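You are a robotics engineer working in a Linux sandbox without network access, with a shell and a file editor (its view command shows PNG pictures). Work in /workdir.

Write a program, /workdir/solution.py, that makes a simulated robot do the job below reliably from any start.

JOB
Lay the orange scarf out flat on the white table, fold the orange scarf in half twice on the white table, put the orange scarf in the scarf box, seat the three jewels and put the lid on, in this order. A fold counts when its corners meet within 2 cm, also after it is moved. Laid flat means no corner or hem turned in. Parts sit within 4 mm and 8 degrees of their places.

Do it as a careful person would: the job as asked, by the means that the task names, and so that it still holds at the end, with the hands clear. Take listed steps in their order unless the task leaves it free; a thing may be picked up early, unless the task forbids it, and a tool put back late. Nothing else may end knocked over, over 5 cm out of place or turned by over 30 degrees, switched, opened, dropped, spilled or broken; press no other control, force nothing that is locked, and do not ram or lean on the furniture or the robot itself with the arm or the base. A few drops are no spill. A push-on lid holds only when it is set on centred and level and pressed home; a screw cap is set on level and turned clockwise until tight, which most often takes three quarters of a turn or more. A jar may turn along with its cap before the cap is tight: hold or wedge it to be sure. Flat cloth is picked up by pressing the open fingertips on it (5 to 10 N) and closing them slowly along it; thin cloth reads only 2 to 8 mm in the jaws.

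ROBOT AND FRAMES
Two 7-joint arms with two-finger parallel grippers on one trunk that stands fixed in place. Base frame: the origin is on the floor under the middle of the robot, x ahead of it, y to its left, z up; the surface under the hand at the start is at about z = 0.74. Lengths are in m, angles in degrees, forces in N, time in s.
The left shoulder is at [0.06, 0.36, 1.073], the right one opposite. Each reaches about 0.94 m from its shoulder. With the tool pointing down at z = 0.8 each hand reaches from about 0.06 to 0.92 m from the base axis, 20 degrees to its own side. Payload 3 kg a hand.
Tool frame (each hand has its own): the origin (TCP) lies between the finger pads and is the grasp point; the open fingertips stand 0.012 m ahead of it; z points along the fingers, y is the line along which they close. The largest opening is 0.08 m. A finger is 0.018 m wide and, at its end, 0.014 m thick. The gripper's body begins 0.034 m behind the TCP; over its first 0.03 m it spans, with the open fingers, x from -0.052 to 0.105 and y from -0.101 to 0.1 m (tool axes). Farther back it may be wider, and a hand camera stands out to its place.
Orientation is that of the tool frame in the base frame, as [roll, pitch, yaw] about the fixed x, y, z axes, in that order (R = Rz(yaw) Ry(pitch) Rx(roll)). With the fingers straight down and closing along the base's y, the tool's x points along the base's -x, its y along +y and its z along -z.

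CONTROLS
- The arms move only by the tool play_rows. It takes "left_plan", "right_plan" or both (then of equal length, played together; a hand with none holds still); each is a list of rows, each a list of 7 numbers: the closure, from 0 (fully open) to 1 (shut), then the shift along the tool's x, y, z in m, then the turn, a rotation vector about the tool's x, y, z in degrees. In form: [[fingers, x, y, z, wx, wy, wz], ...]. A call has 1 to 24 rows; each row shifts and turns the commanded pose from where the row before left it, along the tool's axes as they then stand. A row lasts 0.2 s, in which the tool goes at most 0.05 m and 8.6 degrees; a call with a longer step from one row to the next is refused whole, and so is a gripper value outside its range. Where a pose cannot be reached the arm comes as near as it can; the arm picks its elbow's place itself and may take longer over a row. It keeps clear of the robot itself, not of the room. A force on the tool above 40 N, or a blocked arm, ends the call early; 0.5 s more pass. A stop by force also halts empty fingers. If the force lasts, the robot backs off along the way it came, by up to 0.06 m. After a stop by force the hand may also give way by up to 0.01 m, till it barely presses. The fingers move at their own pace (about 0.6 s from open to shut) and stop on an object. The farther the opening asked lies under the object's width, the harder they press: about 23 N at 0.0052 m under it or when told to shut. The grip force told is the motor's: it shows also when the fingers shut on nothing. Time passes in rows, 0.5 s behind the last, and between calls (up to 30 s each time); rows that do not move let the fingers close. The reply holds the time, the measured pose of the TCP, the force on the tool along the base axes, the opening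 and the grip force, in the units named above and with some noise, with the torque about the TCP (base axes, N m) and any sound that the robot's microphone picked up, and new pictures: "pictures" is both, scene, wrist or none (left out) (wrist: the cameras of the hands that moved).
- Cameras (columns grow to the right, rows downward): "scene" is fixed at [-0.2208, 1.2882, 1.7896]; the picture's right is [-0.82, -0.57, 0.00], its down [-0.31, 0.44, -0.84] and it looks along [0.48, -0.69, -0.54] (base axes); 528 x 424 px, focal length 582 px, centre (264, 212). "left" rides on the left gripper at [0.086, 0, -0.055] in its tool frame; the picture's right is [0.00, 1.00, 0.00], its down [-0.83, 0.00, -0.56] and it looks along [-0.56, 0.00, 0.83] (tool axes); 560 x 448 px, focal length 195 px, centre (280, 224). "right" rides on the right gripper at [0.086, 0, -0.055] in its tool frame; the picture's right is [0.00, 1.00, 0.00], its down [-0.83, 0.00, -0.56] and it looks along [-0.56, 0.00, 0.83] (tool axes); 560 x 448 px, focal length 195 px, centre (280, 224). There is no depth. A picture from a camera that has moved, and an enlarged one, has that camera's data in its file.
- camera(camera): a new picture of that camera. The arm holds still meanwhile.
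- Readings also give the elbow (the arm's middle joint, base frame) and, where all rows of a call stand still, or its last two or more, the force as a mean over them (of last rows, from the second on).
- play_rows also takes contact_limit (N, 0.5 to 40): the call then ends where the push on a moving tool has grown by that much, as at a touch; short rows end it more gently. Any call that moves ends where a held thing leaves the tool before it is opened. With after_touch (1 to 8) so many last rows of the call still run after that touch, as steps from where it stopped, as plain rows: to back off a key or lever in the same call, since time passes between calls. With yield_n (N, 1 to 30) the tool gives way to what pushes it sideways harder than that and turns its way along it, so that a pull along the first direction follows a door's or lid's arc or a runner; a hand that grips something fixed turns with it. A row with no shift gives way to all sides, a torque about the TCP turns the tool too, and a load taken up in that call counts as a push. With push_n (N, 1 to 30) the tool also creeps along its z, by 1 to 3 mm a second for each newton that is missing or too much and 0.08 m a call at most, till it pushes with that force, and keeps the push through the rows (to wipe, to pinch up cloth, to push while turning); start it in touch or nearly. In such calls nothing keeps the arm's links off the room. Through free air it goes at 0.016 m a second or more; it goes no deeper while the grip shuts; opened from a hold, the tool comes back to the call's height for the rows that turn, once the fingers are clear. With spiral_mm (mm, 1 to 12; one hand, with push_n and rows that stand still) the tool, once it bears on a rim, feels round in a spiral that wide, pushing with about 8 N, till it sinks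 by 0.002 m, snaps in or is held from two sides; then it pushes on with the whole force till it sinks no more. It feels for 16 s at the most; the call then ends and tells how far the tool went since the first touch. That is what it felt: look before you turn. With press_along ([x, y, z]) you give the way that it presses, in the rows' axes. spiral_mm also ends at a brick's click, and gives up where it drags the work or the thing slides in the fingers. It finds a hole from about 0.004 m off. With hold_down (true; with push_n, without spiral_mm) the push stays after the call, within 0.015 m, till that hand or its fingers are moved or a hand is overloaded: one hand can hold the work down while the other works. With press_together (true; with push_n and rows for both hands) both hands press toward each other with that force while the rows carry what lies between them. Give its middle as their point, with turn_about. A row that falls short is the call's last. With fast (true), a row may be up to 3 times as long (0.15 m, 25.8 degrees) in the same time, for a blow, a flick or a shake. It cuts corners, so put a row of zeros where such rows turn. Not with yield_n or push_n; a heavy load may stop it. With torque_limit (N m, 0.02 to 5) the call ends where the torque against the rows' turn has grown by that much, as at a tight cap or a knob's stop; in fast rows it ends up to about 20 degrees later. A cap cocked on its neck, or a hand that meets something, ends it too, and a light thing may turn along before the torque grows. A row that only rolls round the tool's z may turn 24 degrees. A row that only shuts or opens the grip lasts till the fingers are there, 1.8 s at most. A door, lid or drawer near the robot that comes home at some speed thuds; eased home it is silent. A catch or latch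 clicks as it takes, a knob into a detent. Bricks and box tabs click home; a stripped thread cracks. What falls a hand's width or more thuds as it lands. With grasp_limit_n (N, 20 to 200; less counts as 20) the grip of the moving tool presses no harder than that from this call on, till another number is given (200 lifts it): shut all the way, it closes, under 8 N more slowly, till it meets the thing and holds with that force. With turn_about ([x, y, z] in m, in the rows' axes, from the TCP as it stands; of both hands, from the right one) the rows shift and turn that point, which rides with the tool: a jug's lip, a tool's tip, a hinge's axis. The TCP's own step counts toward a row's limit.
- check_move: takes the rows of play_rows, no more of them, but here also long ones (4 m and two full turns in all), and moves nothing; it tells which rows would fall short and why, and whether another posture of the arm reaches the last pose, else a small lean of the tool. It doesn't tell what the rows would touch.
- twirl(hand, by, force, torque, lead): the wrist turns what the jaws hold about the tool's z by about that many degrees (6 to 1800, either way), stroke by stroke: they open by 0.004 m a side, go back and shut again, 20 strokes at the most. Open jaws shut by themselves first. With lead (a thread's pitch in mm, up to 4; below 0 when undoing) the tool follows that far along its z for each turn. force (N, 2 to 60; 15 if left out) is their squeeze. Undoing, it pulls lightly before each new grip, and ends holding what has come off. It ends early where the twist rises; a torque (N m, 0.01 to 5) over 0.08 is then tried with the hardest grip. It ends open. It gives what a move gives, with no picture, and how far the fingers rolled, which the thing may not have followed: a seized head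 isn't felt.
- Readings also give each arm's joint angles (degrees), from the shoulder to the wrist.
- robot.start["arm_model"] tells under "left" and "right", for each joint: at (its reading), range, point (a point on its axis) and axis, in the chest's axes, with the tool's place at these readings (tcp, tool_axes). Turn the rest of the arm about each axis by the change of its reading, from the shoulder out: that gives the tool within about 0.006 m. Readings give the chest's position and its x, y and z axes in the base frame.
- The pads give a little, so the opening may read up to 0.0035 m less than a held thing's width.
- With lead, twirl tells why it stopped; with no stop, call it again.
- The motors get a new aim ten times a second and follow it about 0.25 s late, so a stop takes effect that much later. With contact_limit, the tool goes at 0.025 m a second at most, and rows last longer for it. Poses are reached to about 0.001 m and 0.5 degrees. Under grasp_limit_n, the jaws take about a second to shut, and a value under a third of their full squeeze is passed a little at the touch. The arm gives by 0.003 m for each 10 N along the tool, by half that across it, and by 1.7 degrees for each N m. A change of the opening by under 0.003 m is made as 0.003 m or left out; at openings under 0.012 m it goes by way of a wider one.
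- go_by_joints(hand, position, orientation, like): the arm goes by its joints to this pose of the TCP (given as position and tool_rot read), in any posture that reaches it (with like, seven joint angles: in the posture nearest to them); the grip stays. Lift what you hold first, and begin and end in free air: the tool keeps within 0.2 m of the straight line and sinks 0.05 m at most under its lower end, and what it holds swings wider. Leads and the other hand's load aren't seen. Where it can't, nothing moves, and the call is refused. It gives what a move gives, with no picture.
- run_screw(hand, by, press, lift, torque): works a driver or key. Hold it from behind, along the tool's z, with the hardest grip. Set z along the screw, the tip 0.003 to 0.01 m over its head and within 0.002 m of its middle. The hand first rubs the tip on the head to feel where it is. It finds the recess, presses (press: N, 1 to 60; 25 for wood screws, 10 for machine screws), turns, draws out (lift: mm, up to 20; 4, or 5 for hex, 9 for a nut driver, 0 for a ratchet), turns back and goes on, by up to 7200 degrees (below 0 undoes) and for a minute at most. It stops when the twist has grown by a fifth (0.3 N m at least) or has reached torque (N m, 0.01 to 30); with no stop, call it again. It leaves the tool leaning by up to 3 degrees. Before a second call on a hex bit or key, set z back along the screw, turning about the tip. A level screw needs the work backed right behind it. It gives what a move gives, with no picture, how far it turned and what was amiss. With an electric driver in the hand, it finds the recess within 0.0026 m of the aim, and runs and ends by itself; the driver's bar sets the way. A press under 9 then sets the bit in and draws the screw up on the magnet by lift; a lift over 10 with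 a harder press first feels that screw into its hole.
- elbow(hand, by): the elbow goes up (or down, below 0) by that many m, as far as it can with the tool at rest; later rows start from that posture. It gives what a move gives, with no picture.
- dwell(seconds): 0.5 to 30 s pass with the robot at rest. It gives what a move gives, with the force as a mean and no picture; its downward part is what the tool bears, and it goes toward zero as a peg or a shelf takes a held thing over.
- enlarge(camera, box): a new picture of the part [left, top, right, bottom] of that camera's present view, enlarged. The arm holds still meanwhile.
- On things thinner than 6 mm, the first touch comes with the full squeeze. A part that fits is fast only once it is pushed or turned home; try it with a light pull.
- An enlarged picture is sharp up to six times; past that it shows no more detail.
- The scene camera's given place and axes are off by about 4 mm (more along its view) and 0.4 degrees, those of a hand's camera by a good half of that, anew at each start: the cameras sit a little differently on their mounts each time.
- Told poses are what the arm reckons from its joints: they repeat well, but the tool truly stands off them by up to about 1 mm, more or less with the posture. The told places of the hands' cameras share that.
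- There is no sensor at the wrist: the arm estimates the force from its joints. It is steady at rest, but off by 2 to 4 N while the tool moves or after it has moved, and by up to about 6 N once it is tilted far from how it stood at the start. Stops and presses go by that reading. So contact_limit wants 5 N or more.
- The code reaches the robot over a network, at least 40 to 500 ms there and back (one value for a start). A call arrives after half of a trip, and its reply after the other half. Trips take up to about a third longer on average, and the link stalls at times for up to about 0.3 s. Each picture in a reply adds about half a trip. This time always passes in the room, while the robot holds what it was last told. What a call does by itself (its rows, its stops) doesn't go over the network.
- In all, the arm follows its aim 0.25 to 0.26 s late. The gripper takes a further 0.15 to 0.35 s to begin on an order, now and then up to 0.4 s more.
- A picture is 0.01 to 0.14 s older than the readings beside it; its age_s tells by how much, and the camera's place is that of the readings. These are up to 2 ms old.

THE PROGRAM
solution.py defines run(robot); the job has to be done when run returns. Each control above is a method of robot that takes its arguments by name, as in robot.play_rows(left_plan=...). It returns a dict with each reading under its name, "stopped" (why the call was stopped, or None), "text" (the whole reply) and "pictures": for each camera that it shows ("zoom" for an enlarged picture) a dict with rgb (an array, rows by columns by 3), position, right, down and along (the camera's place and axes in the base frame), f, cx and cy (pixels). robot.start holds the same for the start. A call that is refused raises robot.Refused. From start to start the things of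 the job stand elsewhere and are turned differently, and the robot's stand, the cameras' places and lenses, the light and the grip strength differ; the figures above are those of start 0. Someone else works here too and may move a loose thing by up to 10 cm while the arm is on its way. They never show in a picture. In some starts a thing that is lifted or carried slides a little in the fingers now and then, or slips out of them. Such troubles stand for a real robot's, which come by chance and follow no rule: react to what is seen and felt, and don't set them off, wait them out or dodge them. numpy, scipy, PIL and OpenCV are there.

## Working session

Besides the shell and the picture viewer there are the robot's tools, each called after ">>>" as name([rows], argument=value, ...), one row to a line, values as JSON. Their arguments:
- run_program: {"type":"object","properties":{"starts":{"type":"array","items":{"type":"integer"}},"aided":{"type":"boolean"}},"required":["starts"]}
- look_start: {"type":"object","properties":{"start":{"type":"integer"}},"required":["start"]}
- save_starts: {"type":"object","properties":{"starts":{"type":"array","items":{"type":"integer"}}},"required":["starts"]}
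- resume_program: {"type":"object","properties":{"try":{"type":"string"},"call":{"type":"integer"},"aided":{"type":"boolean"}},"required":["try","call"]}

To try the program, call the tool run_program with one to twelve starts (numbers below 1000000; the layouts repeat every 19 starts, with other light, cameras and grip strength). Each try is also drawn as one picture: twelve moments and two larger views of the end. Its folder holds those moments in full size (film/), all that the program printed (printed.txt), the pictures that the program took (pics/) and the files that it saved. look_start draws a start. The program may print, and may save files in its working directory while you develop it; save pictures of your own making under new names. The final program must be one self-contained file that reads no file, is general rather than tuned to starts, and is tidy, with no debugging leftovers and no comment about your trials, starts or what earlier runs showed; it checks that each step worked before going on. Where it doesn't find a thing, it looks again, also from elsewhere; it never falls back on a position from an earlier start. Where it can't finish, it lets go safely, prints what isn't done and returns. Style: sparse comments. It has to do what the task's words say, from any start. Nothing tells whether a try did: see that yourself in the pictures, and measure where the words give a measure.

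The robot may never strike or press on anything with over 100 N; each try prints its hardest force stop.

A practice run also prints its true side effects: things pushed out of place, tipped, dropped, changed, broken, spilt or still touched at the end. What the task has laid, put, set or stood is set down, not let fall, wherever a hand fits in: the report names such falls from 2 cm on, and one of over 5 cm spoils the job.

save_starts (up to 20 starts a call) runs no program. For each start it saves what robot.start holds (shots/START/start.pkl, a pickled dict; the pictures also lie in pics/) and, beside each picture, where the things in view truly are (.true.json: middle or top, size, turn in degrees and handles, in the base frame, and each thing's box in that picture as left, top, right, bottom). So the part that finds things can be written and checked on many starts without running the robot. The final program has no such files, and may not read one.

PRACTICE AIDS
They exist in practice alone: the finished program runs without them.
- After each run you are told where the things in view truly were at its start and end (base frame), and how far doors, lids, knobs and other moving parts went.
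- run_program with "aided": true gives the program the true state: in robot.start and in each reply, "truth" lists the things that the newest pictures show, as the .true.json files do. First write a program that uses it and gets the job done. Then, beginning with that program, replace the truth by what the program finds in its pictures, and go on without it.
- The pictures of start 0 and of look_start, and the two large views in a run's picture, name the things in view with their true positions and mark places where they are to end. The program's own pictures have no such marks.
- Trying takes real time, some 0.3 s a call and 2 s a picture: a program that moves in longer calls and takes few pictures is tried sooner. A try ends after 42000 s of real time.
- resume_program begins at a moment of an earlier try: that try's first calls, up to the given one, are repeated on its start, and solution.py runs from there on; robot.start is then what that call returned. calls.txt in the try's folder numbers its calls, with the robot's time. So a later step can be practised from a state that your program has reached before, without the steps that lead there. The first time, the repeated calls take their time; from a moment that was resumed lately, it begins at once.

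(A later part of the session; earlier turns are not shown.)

>>> run_program(starts=[111,112,113,114,115,116,117,118,119,122,123,126], aided=true)

```text
start 111: the program ran to its end; ended at 721 s after 292 calls; force stops 0; side effects: gift scarf is still touched; picture: runs/041_start111/film.png
truly, at the start (base frame, m): orange scarf middle [0.634, -0.006, 0.761], its own corners [[0.633, 0.096, 0.741], [0.718, 0.047, 0.741], [0.602, -0.068, 0.767], [0.615, 0.049, 0.759]], 21% lying open; white table top [0.685, -0.01, 0.74], turned 0.0 degrees; scarf box inside top [0.65, 0.323, 0.744], turned -58.0 degrees; scarf box middle [0.665, 0.299, 0.763], turned -148.0 degrees; scarf box lid middle [0.755, -0.36, 0.761], turned -44.0 degrees; scarf ring middle [0.529, -0.051, 0.752], turned -2.0 degrees; round brooch middle [0.509, -0.43, 0.749], turned -14.0 degrees; square brooch middle [0.46, -0.169, 0.749], turned -103.0 degrees
truly, at the end (base frame, m): orange scarf middle [0.691, -0.013, 0.764], its own corners [[0.644, -0.186, 0.757], [0.656, -0.044, 0.741], [0.769, 0.184, 0.84], [0.673, -0.021, 0.741]], 34% lying open; white table top [0.685, -0.01, 0.74], turned 0.0 degrees; scarf box inside top [0.65, 0.323, 0.744], turned -58.0 degrees; scarf box middle [0.665, 0.299, 0.763], turned -148.0 degrees; scarf box lid middle [0.751, -0.454, 0.761], turned 90.0 degrees; scarf ring middle [0.497, 0.447, 0.752], turned -2.0 degrees; round brooch middle [0.509, -0.43, 0.749], turned -14.0 degrees; square brooch middle [0.494, 0.538, 0.749], turned -103.0 degrees; leaflet middle [1.054, -0.033, 0.923], turned -90.0 degrees

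start 112: the program ran to its end; ended at 732 s after 344 calls; force stops 0; side effects: none; picture: runs/041_start112/film.png
truly, at the start (base frame, m): orange scarf middle [0.565, -0.026, 0.759], its own corners [[0.608, 0.077, 0.741], [0.654, -0.004, 0.741], [0.517, -0.048, 0.771], [0.578, 0.024, 0.774]], 20% lying open; white table top [0.685, -0.06, 0.74], turned 0.0 degrees; scarf box inside top [0.743, 0.292, 0.744], turned -71.0 degrees; scarf box middle [0.752, 0.266, 0.763], turned -161.0 degrees; scarf box lid middle [0.754, -0.402, 0.761], turned 89.0 degrees; scarf ring middle [0.487, -0.216, 0.752], turned 30.0 degrees; round brooch middle [0.511, -0.282, 0.749], turned -122.0 degrees; square brooch middle [0.496, -0.482, 0.749], turned 162.0 degrees
truly, at the end (base frame, m): orange scarf middle [0.74, 0.291, 0.749], its own corners [[0.636, 0.354, 0.746], [0.641, 0.344, 0.755], [0.634, 0.351, 0.745], [0.644, 0.355, 0.746]], 25% lying open; white table top [0.685, -0.06, 0.74], turned 0.0 degrees; scarf box inside top [0.751, 0.284, 0.744], turned -73.0 degrees; scarf box middle [0.759, 0.258, 0.763], turned -163.0 degrees; scarf box lid middle [0.759, 0.256, 0.789], turned -163.0 degrees; scarf ring middle [0.856, 0.174, 0.768], turned 47.0 degrees; round brooch middle [0.791, 0.154, 0.77], turned 179.0 degrees

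start 113: the program ran to its end; ended at 548 s after 272 calls; force stops 0; side effects: none; picture: runs/041_start113/film.png
truly, at the start (base frame, m): orange scarf middle [0.611, -0.062, 0.764], its own corners [[0.577, 0.056, 0.741], [0.673, 0.013, 0.741], [0.588, -0.11, 0.766], [0.572, -0.019, 0.774]], 18% lying open; white table top [0.635, -0.01, 0.74], turned 0.0 degrees; scarf box inside top [0.576, 0.335, 0.744], turned -112.0 degrees; scarf box middle [0.566, 0.309, 0.763], turned 158.0 degrees; scarf box lid middle [0.647, -0.459, 0.761], turned -71.0 degrees; scarf ring middle [0.466, -0.08, 0.752], turned 25.0 degrees; round brooch middle [0.532, -0.261, 0.749], turned 111.0 degrees; square brooch middle [0.449, -0.241, 0.749], turned -67.0 degrees
truly, at the end (base frame, m): orange scarf middle [0.563, 0.326, 0.747], its own corners [[0.448, 0.288, 0.747], [0.464, 0.276, 0.758], [0.448, 0.286, 0.745], [0.451, 0.292, 0.746]], 26% lying open; white table top [0.635, -0.01, 0.74], turned 0.0 degrees; scarf box inside top [0.576, 0.334, 0.744], turned -112.0 degrees; scarf box middle [0.566, 0.309, 0.763], turned 158.0 degrees; scarf box lid middle [0.565, 0.309, 0.789], turned 158.0 degrees; scarf ring middle [0.589, 0.182, 0.768], turned -91.0 degrees; round brooch middle [0.526, 0.208, 0.77], turned -11.0 degrees; square brooch middle [0.463, 0.234, 0.77], turned 158.0 degrees

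start 114: the program ran to its end; ended at 770 s after 294 calls; force stops 0; side effects: gift scarf is still touched; picture: runs/041_start114/film.png
truly, at the start (base frame, m): orange scarf middle [0.652, 0.003, 0.756], its own corners [[0.654, 0.109, 0.741], [0.726, 0.046, 0.741], [0.629, -0.033, 0.773], [0.673, 0.074, 0.767]], 25% lying open; white table top [0.685, 0.04, 0.74], turned 0.0 degrees; scarf box inside top [0.602, 0.358, 0.744], turned -65.0 degrees; scarf box middle [0.614, 0.333, 0.763], turned -155.0 degrees; scarf box lid middle [0.762, -0.361, 0.761], turned 109.0 degrees; scarf ring middle [0.499, -0.017, 0.752], turned -67.0 degrees; round brooch middle [0.484, -0.106, 0.749], turned -86.0 degrees; square brooch middle [0.507, -0.329, 0.749], turned 110.0 degrees
truly, at the end (base frame, m): orange scarf middle [0.55, 0.08, 1.115], its own corners [[0.502, 0.057, 0.934], [0.525, 0.023, 0.949], [0.588, 0.117, 1.184], [0.571, 0.1, 1.177]], 9% lying open; white table top [0.685, 0.04, 0.74], turned 0.0 degrees; scarf box inside top [0.571, 0.353, 0.744], turned -75.0 degrees; scarf box middle [0.579, 0.326, 0.763], turned -165.0 degrees; scarf box lid middle [0.766, -0.425, 0.761], turned 90.0 degrees; scarf ring middle [0.495, -0.426, 0.752], turned -58.0 degrees; round brooch middle [0.495, 0.521, 0.749], turned -86.0 degrees; square brooch middle [0.507, -0.329, 0.749], turned 110.0 degrees

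start 115: the program ran to its end; ended at 910 s after 439 calls; force stops 2, the hardest at 40 N; side effects: none; picture: runs/041_start115/film.png
truly, at the start (base frame, m): orange scarf middle [0.543, 0.06, 0.764], its own corners [[0.542, 0.173, 0.741], [0.622, 0.086, 0.741], [0.506, 0.031, 0.765], [0.564, 0.115, 0.782]], 19% lying open; white table top [0.635, 0.09, 0.74], turned 0.0 degrees; scarf box inside top [0.688, 0.38, 0.744], turned -8.0 degrees; scarf box middle [0.716, 0.376, 0.763], turned -98.0 degrees; scarf box lid middle [0.68, -0.291, 0.761], turned -72.0 degrees; scarf ring middle [0.416, 0.143, 0.752], turned 15.0 degrees; round brooch middle [0.462, -0.359, 0.749], turned -123.0 degrees; square brooch middle [0.429, 0.007, 0.749], turned 51.0 degrees
truly, at the end (base frame, m): orange scarf middle [0.671, 0.372, 0.748], its own corners [[0.576, 0.3, 0.749], [0.586, 0.3, 0.754], [0.578, 0.295, 0.745], [0.575, 0.303, 0.749]], 26% lying open; white table top [0.635, 0.09, 0.74], turned 0.0 degrees; scarf box inside top [0.688, 0.38, 0.744], turned -8.0 degrees; scarf box middle [0.716, 0.376, 0.763], turned -98.0 degrees; scarf box lid middle [0.716, 0.377, 0.789], turned 82.0 degrees; scarf ring middle [0.833, 0.429, 0.768], turned 15.0 degrees; square brooch middle [0.815, 0.294, 0.77], turned 82.0 degrees

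start 116: the program ran to its end; ended at 920 s after 409 calls; force stops 1, the hardest at 40 N; side effects: none; picture: runs/041_start116/film.png
truly, at the start (base frame, m): orange scarf middle [0.553, 0.088, 0.762], its own corners [[0.536, 0.191, 0.741], [0.618, 0.127, 0.741], [0.529, 0.06, 0.761], [0.563, 0.158, 0.783]], 20% lying open; white table top [0.635, 0.09, 0.74], turned 0.0 degrees; scarf box inside top [0.71, 0.357, 0.744], turned 139.0 degrees; scarf box middle [0.689, 0.376, 0.763], turned 49.0 degrees; scarf box lid middle [0.732, -0.268, 0.761], turned 92.0 degrees; scarf ring middle [0.54, -0.116, 0.752], turned -127.0 degrees; round brooch middle [0.49, -0.31, 0.749], turned -172.0 degrees; square brooch middle [0.463, -0.427, 0.749], turned 36.0 degrees
truly, at the end (base frame, m): orange scarf middle [0.697, 0.357, 0.747], its own corners [[0.583, 0.348, 0.755], [0.579, 0.352, 0.755], [0.578, 0.349, 0.755], [0.593, 0.344, 0.745]], 26% lying open; white table top [0.635, 0.09, 0.74], turned 0.0 degrees; scarf box inside top [0.711, 0.358, 0.744], turned 139.0 degrees; scarf box middle [0.69, 0.376, 0.763], turned 49.0 degrees; scarf box lid middle [0.69, 0.375, 0.789], turned -131.0 degrees; scarf ring middle [0.564, 0.395, 0.768], turned 160.0 degrees

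start 117: the program ran to its end; ended at 748 s after 320 calls; force stops 1, the hardest at 40 N; side effects: gift scarf is still touched; picture: runs/041_start117/film.png
truly, at the start (base frame, m): orange scarf middle [0.571, 0.078, 0.762], its own corners [[0.575, 0.215, 0.741], [0.647, 0.096, 0.741], [0.532, 0.054, 0.784], [0.6, 0.14, 0.762]], 20% lying open; white table top [0.635, 0.04, 0.74], turned 0.0 degrees; scarf box inside top [0.702, 0.424, 0.744], turned -102.0 degrees; scarf box middle [0.696, 0.397, 0.763], turned 168.0 degrees; scarf box lid middle [0.733, -0.389, 0.761], turned 85.0 degrees; scarf ring middle [0.629, -0.106, 0.752], turned -32.0 degrees; round brooch middle [0.599, -0.174, 0.749], turned -112.0 degrees; square brooch middle [0.44, -0.221, 0.749], turned -44.0 degrees
truly, at the end (base frame, m): orange scarf middle [0.559, -0.01, 0.744], its own corners [[0.416, 0.173, 0.761], [0.726, 0.141, 0.751], [0.719, -0.167, 0.741], [0.422, -0.137, 0.769]], 92% lying open; white table top [0.635, 0.04, 0.74], turned 0.0 degrees; scarf box inside top [0.702, 0.424, 0.744], turned -102.0 degrees; scarf box middle [0.696, 0.397, 0.763], turned 168.0 degrees; scarf box lid middle [0.733, -0.389, 0.761], turned 85.0 degrees; scarf ring middle [0.448, 0.502, 0.752], turned -32.0 degrees; round brooch middle [0.449, 0.413, 0.749], turned -112.0 degrees

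start 118: the program ran to its end; ended at 835 s after 363 calls; force stops 1, the hardest at 40 N; side effects: gift scarf is still touched; picture: runs/041_start118/film.png
truly, at the start (base frame, m): orange scarf middle [0.623, -0.068, 0.763], its own corners [[0.599, 0.03, 0.741], [0.697, -0.021, 0.741], [0.637, -0.115, 0.763], [0.63, -0.011, 0.787]], 21% lying open; white table top [0.635, -0.06, 0.74], turned 0.0 degrees; scarf box inside top [0.694, 0.276, 0.744], turned 84.0 degrees; scarf box middle [0.697, 0.304, 0.763], turned -6.0 degrees; scarf box lid middle [0.673, -0.494, 0.761], turned -119.0 degrees; round brooch middle [0.414, -0.364, 0.749], turned -45.0 degrees; square brooch middle [0.525, -0.24, 0.749], turned -16.0 degrees
truly, at the end (base frame, m): orange scarf middle [0.569, -0.071, 0.743], its own corners [[0.409, 0.113, 0.778], [0.74, 0.08, 0.748], [0.725, -0.25, 0.752], [0.417, -0.205, 0.775]], 95% lying open; white table top [0.635, -0.06, 0.74], turned 0.0 degrees; scarf box inside top [0.694, 0.276, 0.744], turned 84.0 degrees; scarf box middle [0.697, 0.304, 0.763], turned -6.0 degrees; scarf box lid middle [0.673, -0.494, 0.761], turned -119.0 degrees; scarf ring middle [0.449, -0.451, 0.752], turned -106.0 degrees; round brooch middle [0.414, -0.364, 0.749], turned -45.0 degrees; square brooch middle [0.449, 0.406, 0.749], turned -22.0 degrees

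start 119: the program ran to its end; ended at 897 s after 361 calls; force stops 1, the hardest at 40 N; side effects: gift scarf is still touched; picture: runs/041_start119/film.png
truly, at the start (base frame, m): orange scarf middle [0.629, -0.106, 0.763], its own corners [[0.613, 0.015, 0.741], [0.693, -0.059, 0.746], [0.597, -0.141, 0.752], [0.646, -0.048, 0.783]], 21% lying open; white table top [0.685, -0.01, 0.74], turned 0.0 degrees; scarf box inside top [0.725, 0.383, 0.744], turned -68.0 degrees; scarf box middle [0.736, 0.357, 0.763], turned -158.0 degrees; scarf box lid middle [0.683, -0.386, 0.761], turned -25.0 degrees; scarf ring middle [0.479, -0.114, 0.752], turned 82.0 degrees; round brooch middle [0.454, -0.557, 0.749], turned -5.0 degrees; square brooch middle [0.468, -0.266, 0.749], turned 56.0 degrees
truly, at the end (base frame, m): orange scarf middle [0.569, -0.038, 0.741], its own corners [[0.399, 0.143, 0.758], [0.732, 0.124, 0.756], [0.74, -0.219, 0.741], [0.411, -0.18, 0.753]], 96% lying open; white table top [0.685, -0.01, 0.74], turned 0.0 degrees; scarf box inside top [0.725, 0.383, 0.744], turned -68.0 degrees; scarf box middle [0.736, 0.357, 0.763], turned -158.0 degrees; scarf box lid middle [0.676, -0.401, 0.761], turned 90.0 degrees; scarf ring middle [0.497, 0.453, 0.752], turned 82.0 degrees; round brooch middle [0.454, -0.557, 0.749], turned -5.0 degrees; square brooch middle [0.497, 0.543, 0.749], turned 56.0 degrees

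start 122: the program ran to its end; ended at 920 s after 436 calls; force stops 1, the hardest at 40 N; side effects: none; picture: runs/041_start122/film.png
truly, at the start (base frame, m): orange scarf middle [0.64, 0.104, 0.762], its own corners [[0.628, 0.217, 0.741], [0.707, 0.137, 0.741], [0.609, 0.08, 0.776], [0.607, 0.17, 0.79]], 21% lying open; white table top [0.685, 0.14, 0.74], turned 0.0 degrees; scarf box inside top [0.708, 0.476, 0.744], turned -74.0 degrees; scarf box middle [0.716, 0.449, 0.763], turned -164.0 degrees; scarf box lid middle [0.675, -0.205, 0.761], turned -90.0 degrees; scarf ring middle [0.482, -0.028, 0.752], turned -168.0 degrees; round brooch middle [0.582, -0.357, 0.749], turned -178.0 degrees; square brooch middle [0.463, -0.232, 0.749], turned -35.0 degrees
truly, at the end (base frame, m): orange scarf middle [0.703, 0.483, 0.748], its own corners [[0.592, 0.537, 0.745], [0.608, 0.529, 0.758], [0.602, 0.539, 0.756], [0.602, 0.547, 0.745]], 26% lying open; white table top [0.685, 0.14, 0.74], turned 0.0 degrees; scarf box inside top [0.711, 0.477, 0.744], turned -74.0 degrees; scarf box middle [0.719, 0.45, 0.763], turned -164.0 degrees; scarf box lid middle [0.573, 0.002, 0.761], turned 179.0 degrees; scarf ring middle [0.814, 0.365, 0.768], turned 108.0 degrees; round brooch middle [0.748, 0.345, 0.77], turned 157.0 degrees; square brooch middle [0.684, 0.327, 0.77], turned -75.0 degrees

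start 123: the program ran to its end; ended at 718 s after 320 calls; force stops 1, the hardest at 40 N; side effects: none; picture: runs/041_start123/film.png
truly, at the start (base frame, m): orange scarf middle [0.586, 0.075, 0.762], its own corners [[0.602, 0.199, 0.741], [0.679, 0.111, 0.741], [0.544, 0.047, 0.765], [0.608, 0.141, 0.78]], 19% lying open; white table top [0.635, 0.09, 0.74], turned 0.0 degrees; scarf box inside top [0.599, 0.387, 0.744], turned 5.0 degrees; scarf box middle [0.626, 0.389, 0.763], turned -85.0 degrees; scarf box lid middle [0.661, -0.293, 0.761], turned 94.0 degrees; scarf ring middle [0.509, 0.12, 0.752], turned -118.0 degrees; round brooch middle [0.478, -0.457, 0.749], turned -90.0 degrees; square brooch middle [0.647, 0.023, 0.749], turned 83.0 degrees
truly, at the end (base frame, m): orange scarf middle [0.592, 0.393, 0.749], its own corners [[0.508, 0.477, 0.747], [0.508, 0.469, 0.752], [0.501, 0.48, 0.745], [0.517, 0.478, 0.746]], 26% lying open; white table top [0.635, 0.09, 0.74], turned 0.0 degrees; scarf box inside top [0.595, 0.389, 0.744], turned 4.0 degrees; scarf box middle [0.623, 0.391, 0.763], turned -86.0 degrees; scarf box lid middle [0.623, 0.391, 0.789], turned -86.0 degrees; scarf ring middle [0.726, 0.466, 0.768], turned -120.0 degrees; square brooch middle [0.735, 0.33, 0.77], turned -176.0 degrees

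start 126: the program ran to its end; ended at 807 s after 347 calls; force stops 0; side effects: gift scarf is still touched; picture: runs/041_start126/film.png
truly, at the start (base frame, m): orange scarf middle [0.566, -0.1, 0.763], its own corners [[0.574, 0.025, 0.741], [0.652, -0.051, 0.741], [0.516, -0.135, 0.75], [0.568, -0.058, 0.793]], 20% lying open; white table top [0.635, -0.06, 0.74], turned 0.0 degrees; scarf box inside top [0.659, 0.209, 0.744], turned 11.0 degrees; scarf box middle [0.686, 0.214, 0.763], turned -79.0 degrees; scarf box lid middle [0.688, -0.461, 0.761], turned -30.0 degrees; scarf ring middle [0.459, -0.026, 0.752], turned 102.0 degrees; round brooch middle [0.44, -0.128, 0.749], turned 3.0 degrees; square brooch middle [0.425, -0.219, 0.749], turned -38.0 degrees
truly, at the end (base frame, m): orange scarf middle [0.556, -0.128, 0.991], its own corners [[0.529, -0.303, 1.135], [0.579, -0.013, 1.116], [0.58, 0.031, 0.852], [0.567, -0.268, 0.802]], 12% lying open; white table top [0.635, -0.06, 0.74], turned 0.0 degrees; scarf box inside top [0.659, 0.209, 0.744], turned 11.0 degrees; scarf box middle [0.686, 0.214, 0.763], turned -79.0 degrees; scarf box lid middle [0.689, -0.498, 0.761], turned 90.0 degrees; scarf ring middle [0.464, 0.222, 0.752], turned 100.0 degrees; round brooch middle [0.449, 0.311, 0.749], turned 3.0 degrees; square brooch middle [0.464, 0.401, 0.749], turned -38.0 degrees
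```

```bash
cd /workdir; python3 dev/s.py 041 111,114,117,118,119,126 'TROUBLE|CRASH|watch|While|apex' 125 6 | sed 's/ sides//; s/ miss//'
```

```text
== 111
91|5 watch .231 [219,133,301,103] [0,11,40,36] -17 .21 d [53,98,104,117,165,168]
196|44 apex [.6498,-.0188] 57.5591 .3134 -167.4965 .308 .47 d [118,137,215,306,318,380]
212|50 apex [.6578,-.0318] 52.3074 .3068 -175.4586 .3563 .5 d [116,156,212,308,316,381]
257|61 watch .995 [369,356,327,355] [17,3,12,7] 0 .95 d [295,338,349,353,456,486]
279|64 watch .954 [351,335,350,330] [0,0,12,7] 1 1.0 d [336,348,349,351,487,491]
326|72 watch 1.034 [352,356,355,356] [1,0,12,5] 1 1.0 d [343,350,354,356,493,498]
342|74 watch 1.022 [353,357,355,347] [0,0,12,5] 1 1.0 d [344,350,354,356,494,498]
366|77 TROUBLE the scarf slipped from the fingers [lay_flat,lay_again,grip_overhang,haul] {L: [.414,.072,.774,-90.3,.0,54.5],
411|85 watch .387 [116,189,240,371] [9,2,0,29] 16 .38 d [100,213,225,226,321,326]
531|115 apex [.6708,-.0988] 46.2576 .2933 177.2608 .3117 .41 d [17,280,284,287,302,457]
570|122 watch .506 [217,525,202,217] [0,26,10,4] -44 .5 d [24,304,323,331,344,480]
648|137 apex [.6708,-.1228] 49.7215 .2544 -167.8948 .3754 .37 d [20,194,212,278,292,391]
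682|144 watch .437 [207,458,203,178] [1,29,4,0] -39 .42 d [14,239,252,328,336,442]
== 114
69|3 watch .254 [259,152,268,103] [13,25,23,20] -5 .25 d [47,65,95,115,129,147]
224|57 apex [.6743,.0066] 52.8715 .3087 -170.662 .3179 .39 d [42,230,247,300,339,402]
267|69 watch .859 [294,332,310,354] [8,6,0,0] 0 .84 d [258,325,329,339,418,462]
337|88 apex [.6953,-.0954] 40.953 .288 174.5946 .3035 .48 d [36,263,296,298,313,415]
378|97 watch .949 [342,333,338,355] [4,13,1,5] 8 .92 d [314,340,348,351,469,487]
402|100 watch .907 [335,319,344,328] [0,0,5,3] -3 .94 d [333,341,345,352,477,493]
451|105 watch 1.007 [345,350,352,352] [0,0,5,5] -3 .98 d [344,347,350,354,492,495]
467|107 watch .936 [343,328,350,328] [0,0,6,5] -1 .97 d [343,347,350,355,490,495]
513|113 watch .502 [356,172,344,177] [9,4,0,0] -2 .5 d [7,11,343,343,345,345]
537|116 watch .476 [175,332,176,329] [0,7,13,0] -5 .48 d [6,11,317,317,319,319]
563|118 TROUBLE the scarf slipped from the fingers [fold,grip_overhang,haul] {L: [.412,.107,.777,-103.572,.523,54.999],R: [.4
609|122 watch .231 [209,153,173,153] [13,19,0,5] 16 .23 d [10,20,172,175,189,192]
689|138 apex [.6123,.0626] 65.9721 .3108 -158.787 .2729 .27 d [24,30,280,287,302,310]
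731|144 watch .494 [346,180,346,172] [23,8,8,3] 4 .47 d [16,32,325,333,335,344]
== 117
112|6 watch .212 [243,141,232,89] [0,8,21,25] -15 .2 d [67,81,111,129,139,172]
176|27 apex [.5812,-.0205] 46.1438 .2176 -179.901 .4549 .34 d [33,128,143,257,291,349]
176|27 TROUBLE the second corner was not pinched [lay_flat,open_out,take_apex] {L: [.542,.099,1.1,.1,.0,.3],R: [.433,-.18,.77
200|29 watch .359 [427,162,182,187] [17,5,4,1] -4 .35 d [33,128,143,258,291,350]
265|50 apex [.6243,-.0045] 50.2666 .2964 -173.9337 .289 .43 d [29,257,266,272,295,439]
311|63 watch .498 [208,497,207,201] [0,16,6,2] -43 .5 d [20,293,306,336,348,467]
384|84 apex [.6253,-.0345] 39.3273 .256 172.4003 .2762 .43 d [24,230,243,307,318,418]
423|95 watch .477 [2313,2806,329,353] [19,2329,22,0] 3 .46 d [31,256,272,325,335,441]
482|110 apex [.6083,-.0215] 46.0706 .2638 179.737 .3803 .4 d [26,242,261,262,275,431]
498|113 apex [.6133,-.0425] 35.1912 .2525 162.0112 .3624 .41 d [24,251,263,267,275,432]
532|119 watch .446 [528,232,211,180] [21,30,0,0] 45 .43 d [35,234,269,299,317,468]
591|131 apex [.6243,-.0105] 47.4187 .2797 -176.1984 .3447 .46 d [55,230,266,296,324,439]
607|134 apex [.6363,-.0225] 39.3694 .2799 171.1208 .3097 .47 d [55,237,278,299,325,438]
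640|139 watch .96 [358,355,318,353] [10,27,22,5] -1 .91 d [268,304,326,327,408,455]
656|141 watch .872 [353,297,342,321] [0,1,17,10] -5 .88 d [297,321,323,326,438,458]
702|145 watch .968 [346,363,349,322] [0,30,18,9] -4 .92 d [306,312,319,320,425,463]
717|147 watch .881 [349,303,346,319] [0,2,15,9] -3 .89 d [306,316,317,327,439,456]
== 118
54|3 TROUBLE stopped in row 10 (L hand): the held thing L the tool [clear_with_L,move,set_down,carry,play] {L: [.482,.123,.82
81|4 TROUBLE stopped in row 3 (L hand): the held thing L the tool [clear_with_L,move,set_down,lower,play] {L: [.45,.404,.784,
102|5 watch .259 [273,150,198,125] [12,33,24,3] 7 .21 d [68,81,106,110,113,151]
220|48 apex [.603,-.0511] 45.2128 .2766 173.7219 .3559 .41 d [24,196,217,290,300,391]
252|57 watch .488 [484,198,199,201] [6,9,1,0] 43 .49 d [20,310,317,332,351,471]
317|77 apex [.605,-.1111] 39.8119 .2535 167.8238 .3559 .38 d [8,169,174,261,264,344]
360|88 watch .524 [220,534,252,189] [1,26,33,0] -39 .52 d [17,291,293,322,337,480]
421|106 apex [.595,-.1181] 43.0042 .2413 173.5297 .345 .41 d [55,209,214,220,250,394]
464|113 watch .967 [361,346,324,357] [10,24,18,18] 4 .92 d [282,301,332,335,422,460]
481|115 watch .894 [355,296,340,331] [0,0,6,9] -4 .91 d [318,319,334,342,447,480]
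526|120 watch .996 [350,341,349,357] [5,21,5,11] -4 .96 d [317,324,327,342,436,488]
542|122 watch .905 [353,300,347,328] [0,0,5,10] -4 .92 d [326,326,330,341,447,488]
588|126 watch 1.0 [351,345,349,355] [4,22,5,11] -4 .96 d [319,325,329,341,438,489]
603|128 watch .905 [352,297,348,332] [0,0,4,11] -5 .92 d [323,326,328,344,446,487]
650|133 watch 1.001 [350,345,351,355] [4,20,4,11] -5 .96 d [318,326,330,340,440,488]
666|135 watch .909 [347,304,349,332] [0,0,4,11] -4 .93 d [323,328,329,343,446,488]
711|139 watch 1.003 [352,344,351,358] [4,22,4,12] -4 .96 d [317,324,330,341,437,490]
726|140 watch .912 [354,300,349,332] [0,0,4,11] -5 .93 d [324,328,329,343,446,489]
771|145 watch 1.009 [352,345,352,357] [5,20,5,12] -5 .97 d [320,327,330,342,441,490]
771|145 TROUBLE the scarf did not come to lie flat [lay_flat] {L: [.492,-.064,1.131,.1,.1,.0],R: [.36,-.599,1.05,-.0,.1,-.1]}
788|146 watch 1.007 [352,343,351,358] [5,19,5,12] -5 .97 d [320,327,330,342,441,490]
804|147 watch .916 [353,302,349,334] [0,1,4,12] -5 .94 d [328,328,330,344,449,490]
== 119
90|4 watch .253 [314,194,205,199] [57,20,73,9] -13 .21 d [60,82,109,109,126,157]
197|39 apex [.6395,-.0221] 51.2235 .2715 -176.8684 .4263 .41 d [44,227,234,238,268,430]
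236|52 watch .5 [509,221,184,224] [23,29,1,0] 43 .5 d [30,261,284,292,305,449]
304|73 apex [.6315,-.1111] 48.4967 .2136 -173.1702 .3981 .32 d [29,97,125,202,207,250]
304|73 TROUBLE the second corner was not pinched [lay_flat,open_out,take_apex] {L: [.59,.07,1.1,-.098,.4,.3],R: [.481,-.263,.
332|78 watch .337 [322,120,182,240] [24,9,7,13] 0 .34 d [29,97,125,238,244,283]
354|82 TROUBLE a hand did not reach its pose [lay_flat,open_out,pick_up,haul,play] {L: [.534,-.292,.892,-136.1,.1,.1],R: [.36
While letting go: a hand did not reach its pose.
While letting go: a hand did not reach its pose.
While letting go: a hand did not reach its pose.
384|87 watch .288 [241,199,284,103] [18,55,41,12] 42 .27 d [19,73,75,196,207,257]
450|105 apex [.7135,-.0341] 40.7308 .2957 177.6168 .3416 .52 d [109,213,295,302,319,436]
494|112 watch .94 [358,334,319,360] [11,26,0,12] 3 .9 d [288,315,320,336,431,459]
510|114 watch .899 [352,321,335,321] [0,1,10,9] 0 .91 d [313,324,331,338,448,473]
556|118 watch .984 [341,361,354,336] [0,19,7,9] -1 .95 d [325,326,334,342,442,495]
572|119 watch .923 [344,320,352,329] [0,0,6,11] -1 .94 d [322,334,337,341,448,495]
617|124 watch 1.0 [346,360,354,342] [0,19,6,8] -2 .97 d [331,331,334,344,447,499]
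632|125 watch .933 [349,317,352,335] [0,1,5,10] -3 .95 d [330,336,339,343,452,500]
677|130 watch 1.01 [349,359,354,346] [0,17,5,10] -3 .97 d [333,335,336,344,452,500]
693|131 watch .931 [353,318,352,326] [0,0,4,11] -1 .95 d [333,335,340,342,455,498]
738|136 watch 1.014 [351,356,355,349] [0,17,6,9] -2 .98 d [333,334,334,344,451,499]
754|137 watch .925 [350,317,352,326] [0,0,4,11] -1 .94 d [329,336,338,344,453,498]
800|142 watch 1.014 [350,356,354,350] [0,15,5,10] -2 .98 d [333,333,335,345,452,498]
815|143 watch .929 [351,319,353,328] [0,0,4,11] -2 .95 d [329,336,339,344,453,499]
862|148 watch 1.013 [350,357,353,348] [0,17,5,9] -2 .98 d [332,335,335,344,451,499]
878|149 watch .933 [353,318,352,329] [0,0,5,10] -1 .95 d [331,337,340,344,455,500]
== 126
105|5 watch .214 [291,99,184,129] [4,6,13,10] -30 .2 d [98,99,102,108,160,170]
198|34 apex [.626,-.0493] 51.864 .3072 -171.3591 .2825 .36 d [43,188,276,312,313,349]
239|45 watch .611 [170,258,384,338] [20,0,26,30] 2 .59 d [72,273,320,326,345,387]
306|69 apex [.623,-.2193] 34.3013 .2209 174.1779 .3471 .41 d [28,245,249,299,324,386]
306|69 TROUBLE the second corner was not pinched [lay_flat,open_out,take_apex] {L: [.54,-.04,1.1,.1,.0,.0],R: [.431,-.328,.78
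333|73 watch .444 [477,259,176,185] [2,72,10,0] -4 .43 d [28,256,259,301,326,394]
396|91 apex [.631,-.1543] 50.8776 .2954 -170.2095 .3006 .47 d [40,229,231,266,306,399]
431|97 watch .883 [358,300,299,365] [13,11,0,13] 6 .85 d [266,334,348,354,441,477]
451|100 watch .917 [343,326,345,323] [0,0,10,6] 0 .94 d [336,343,343,349,478,491]
493|105 watch 1.007 [347,352,351,352] [0,1,10,8] 0 .97 d [337,346,348,351,481,495]
511|107 watch .943 [349,329,350,329] [0,0,10,8] -1 .96 d [336,348,349,350,483,495]
558|112 watch .507 [357,172,348,179] [6,2,9,1] 2 .49 d [4,14,335,337,342,344]
583|116 watch .482 [176,332,176,332] [0,2,0,11] 1 .5 d [13,16,327,333,340,346]
630|120 watch .26 [176,176,176,180] [1,2,0,7] 10 .25 d [3,14,16,219,222,225]
646|122 watch .253 [178,181,174,177] [34,4,3,0] 45 .26 d [4,14,16,219,221,225]
687|127 TROUBLE the scarf does not lie well in the box [run,fold_and_pack] {L: [.686,.213,1.001,11.099,-.2,.2],R: [.361,-.6,1
704|128 watch .326 [219,218,179,234] [36,7,10,14] 4 .27 d [7,11,18,257,260,262]
769|143 apex [.619,-.1073] 40.4033 .2319 -179.7181 .3175 .33 d [59,121,135,182,240,284]
792|147 apex [.626,-.1043] 41.9423 .2393 -176.2509 .3284 .35 d [63,117,137,182,245,288]
```

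```bash
cd /workdir; ls; wc -l src/*; cat build.sh; ls dev exp old; ls runs 2>/dev/null | tail -20
```

```text
__pycache__
build.sh
dev
exp
old
pics
runs
shots
solution.py
src
start0
  388 src/a_base.py
  168 src/b_rig.py
  409 src/c_table.py
  468 src/d_scarf.py
   34 src/dev.py
 1467 total
#!/bin/bash
cd /workdir
cat src/a_base.py src/dev.py src/b_rig.py src/c_table.py src/d_scarf.py $(ls src/e_*.py 2>/dev/null) > /tmp/full.py
if [ "$1" = final ]; then cat src/a_base.py src/b_rig.py src/c_table.py src/d_scarf.py $(ls src/e_*.py 2>/dev/null) | grep -v '#D$' > solution.py; else cp /tmp/full.py solution.py; fi
python3 -m py_compile solution.py && wc -l solution.py
dev:
ap2.py
ap3.py
ap4.py
apex.py
c1.py
c2.py
cc.py
cor.py
cub.py
e1.py
e10.py
e2.py
e3.py
e4.py
e5.py
e6.py
e7.py
e8.py
e9.py
f1.py
feas.py
flat.py
ik.py
ik2.py
ik3.py
init.py
lay.py
lay2.py
lg.sh
lib0.py
lib1.py
m1.py
mock.py
mont.py
pin.py
rect.py
rib.py
rib2.py
s.py
t1.py
t2.py
t3.py
t4.py
t5.py
t6.py
t7.py
t8.py
tag.py
top.py
v.py
v1.py
v2.py
v3.py
v4.py
v5.py
vis.py
wh.py

exp:
e_exp.py
e_lay.py
e_pinch.py
e_probe.py
e_probe2.py
e_z_031.py
state10.pkl
state70.pkl

old:
src_014
src_015
src_031
src_032
src_034
040_start108
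040_start109
040_start110
040_start87
040_start93
040_start94
040_start96
040_start97
041_start111
041_start112
041_start113
041_start114
041_start115
041_start116
041_start117
041_start118
041_start119
041_start122
041_start123
041_start126
```

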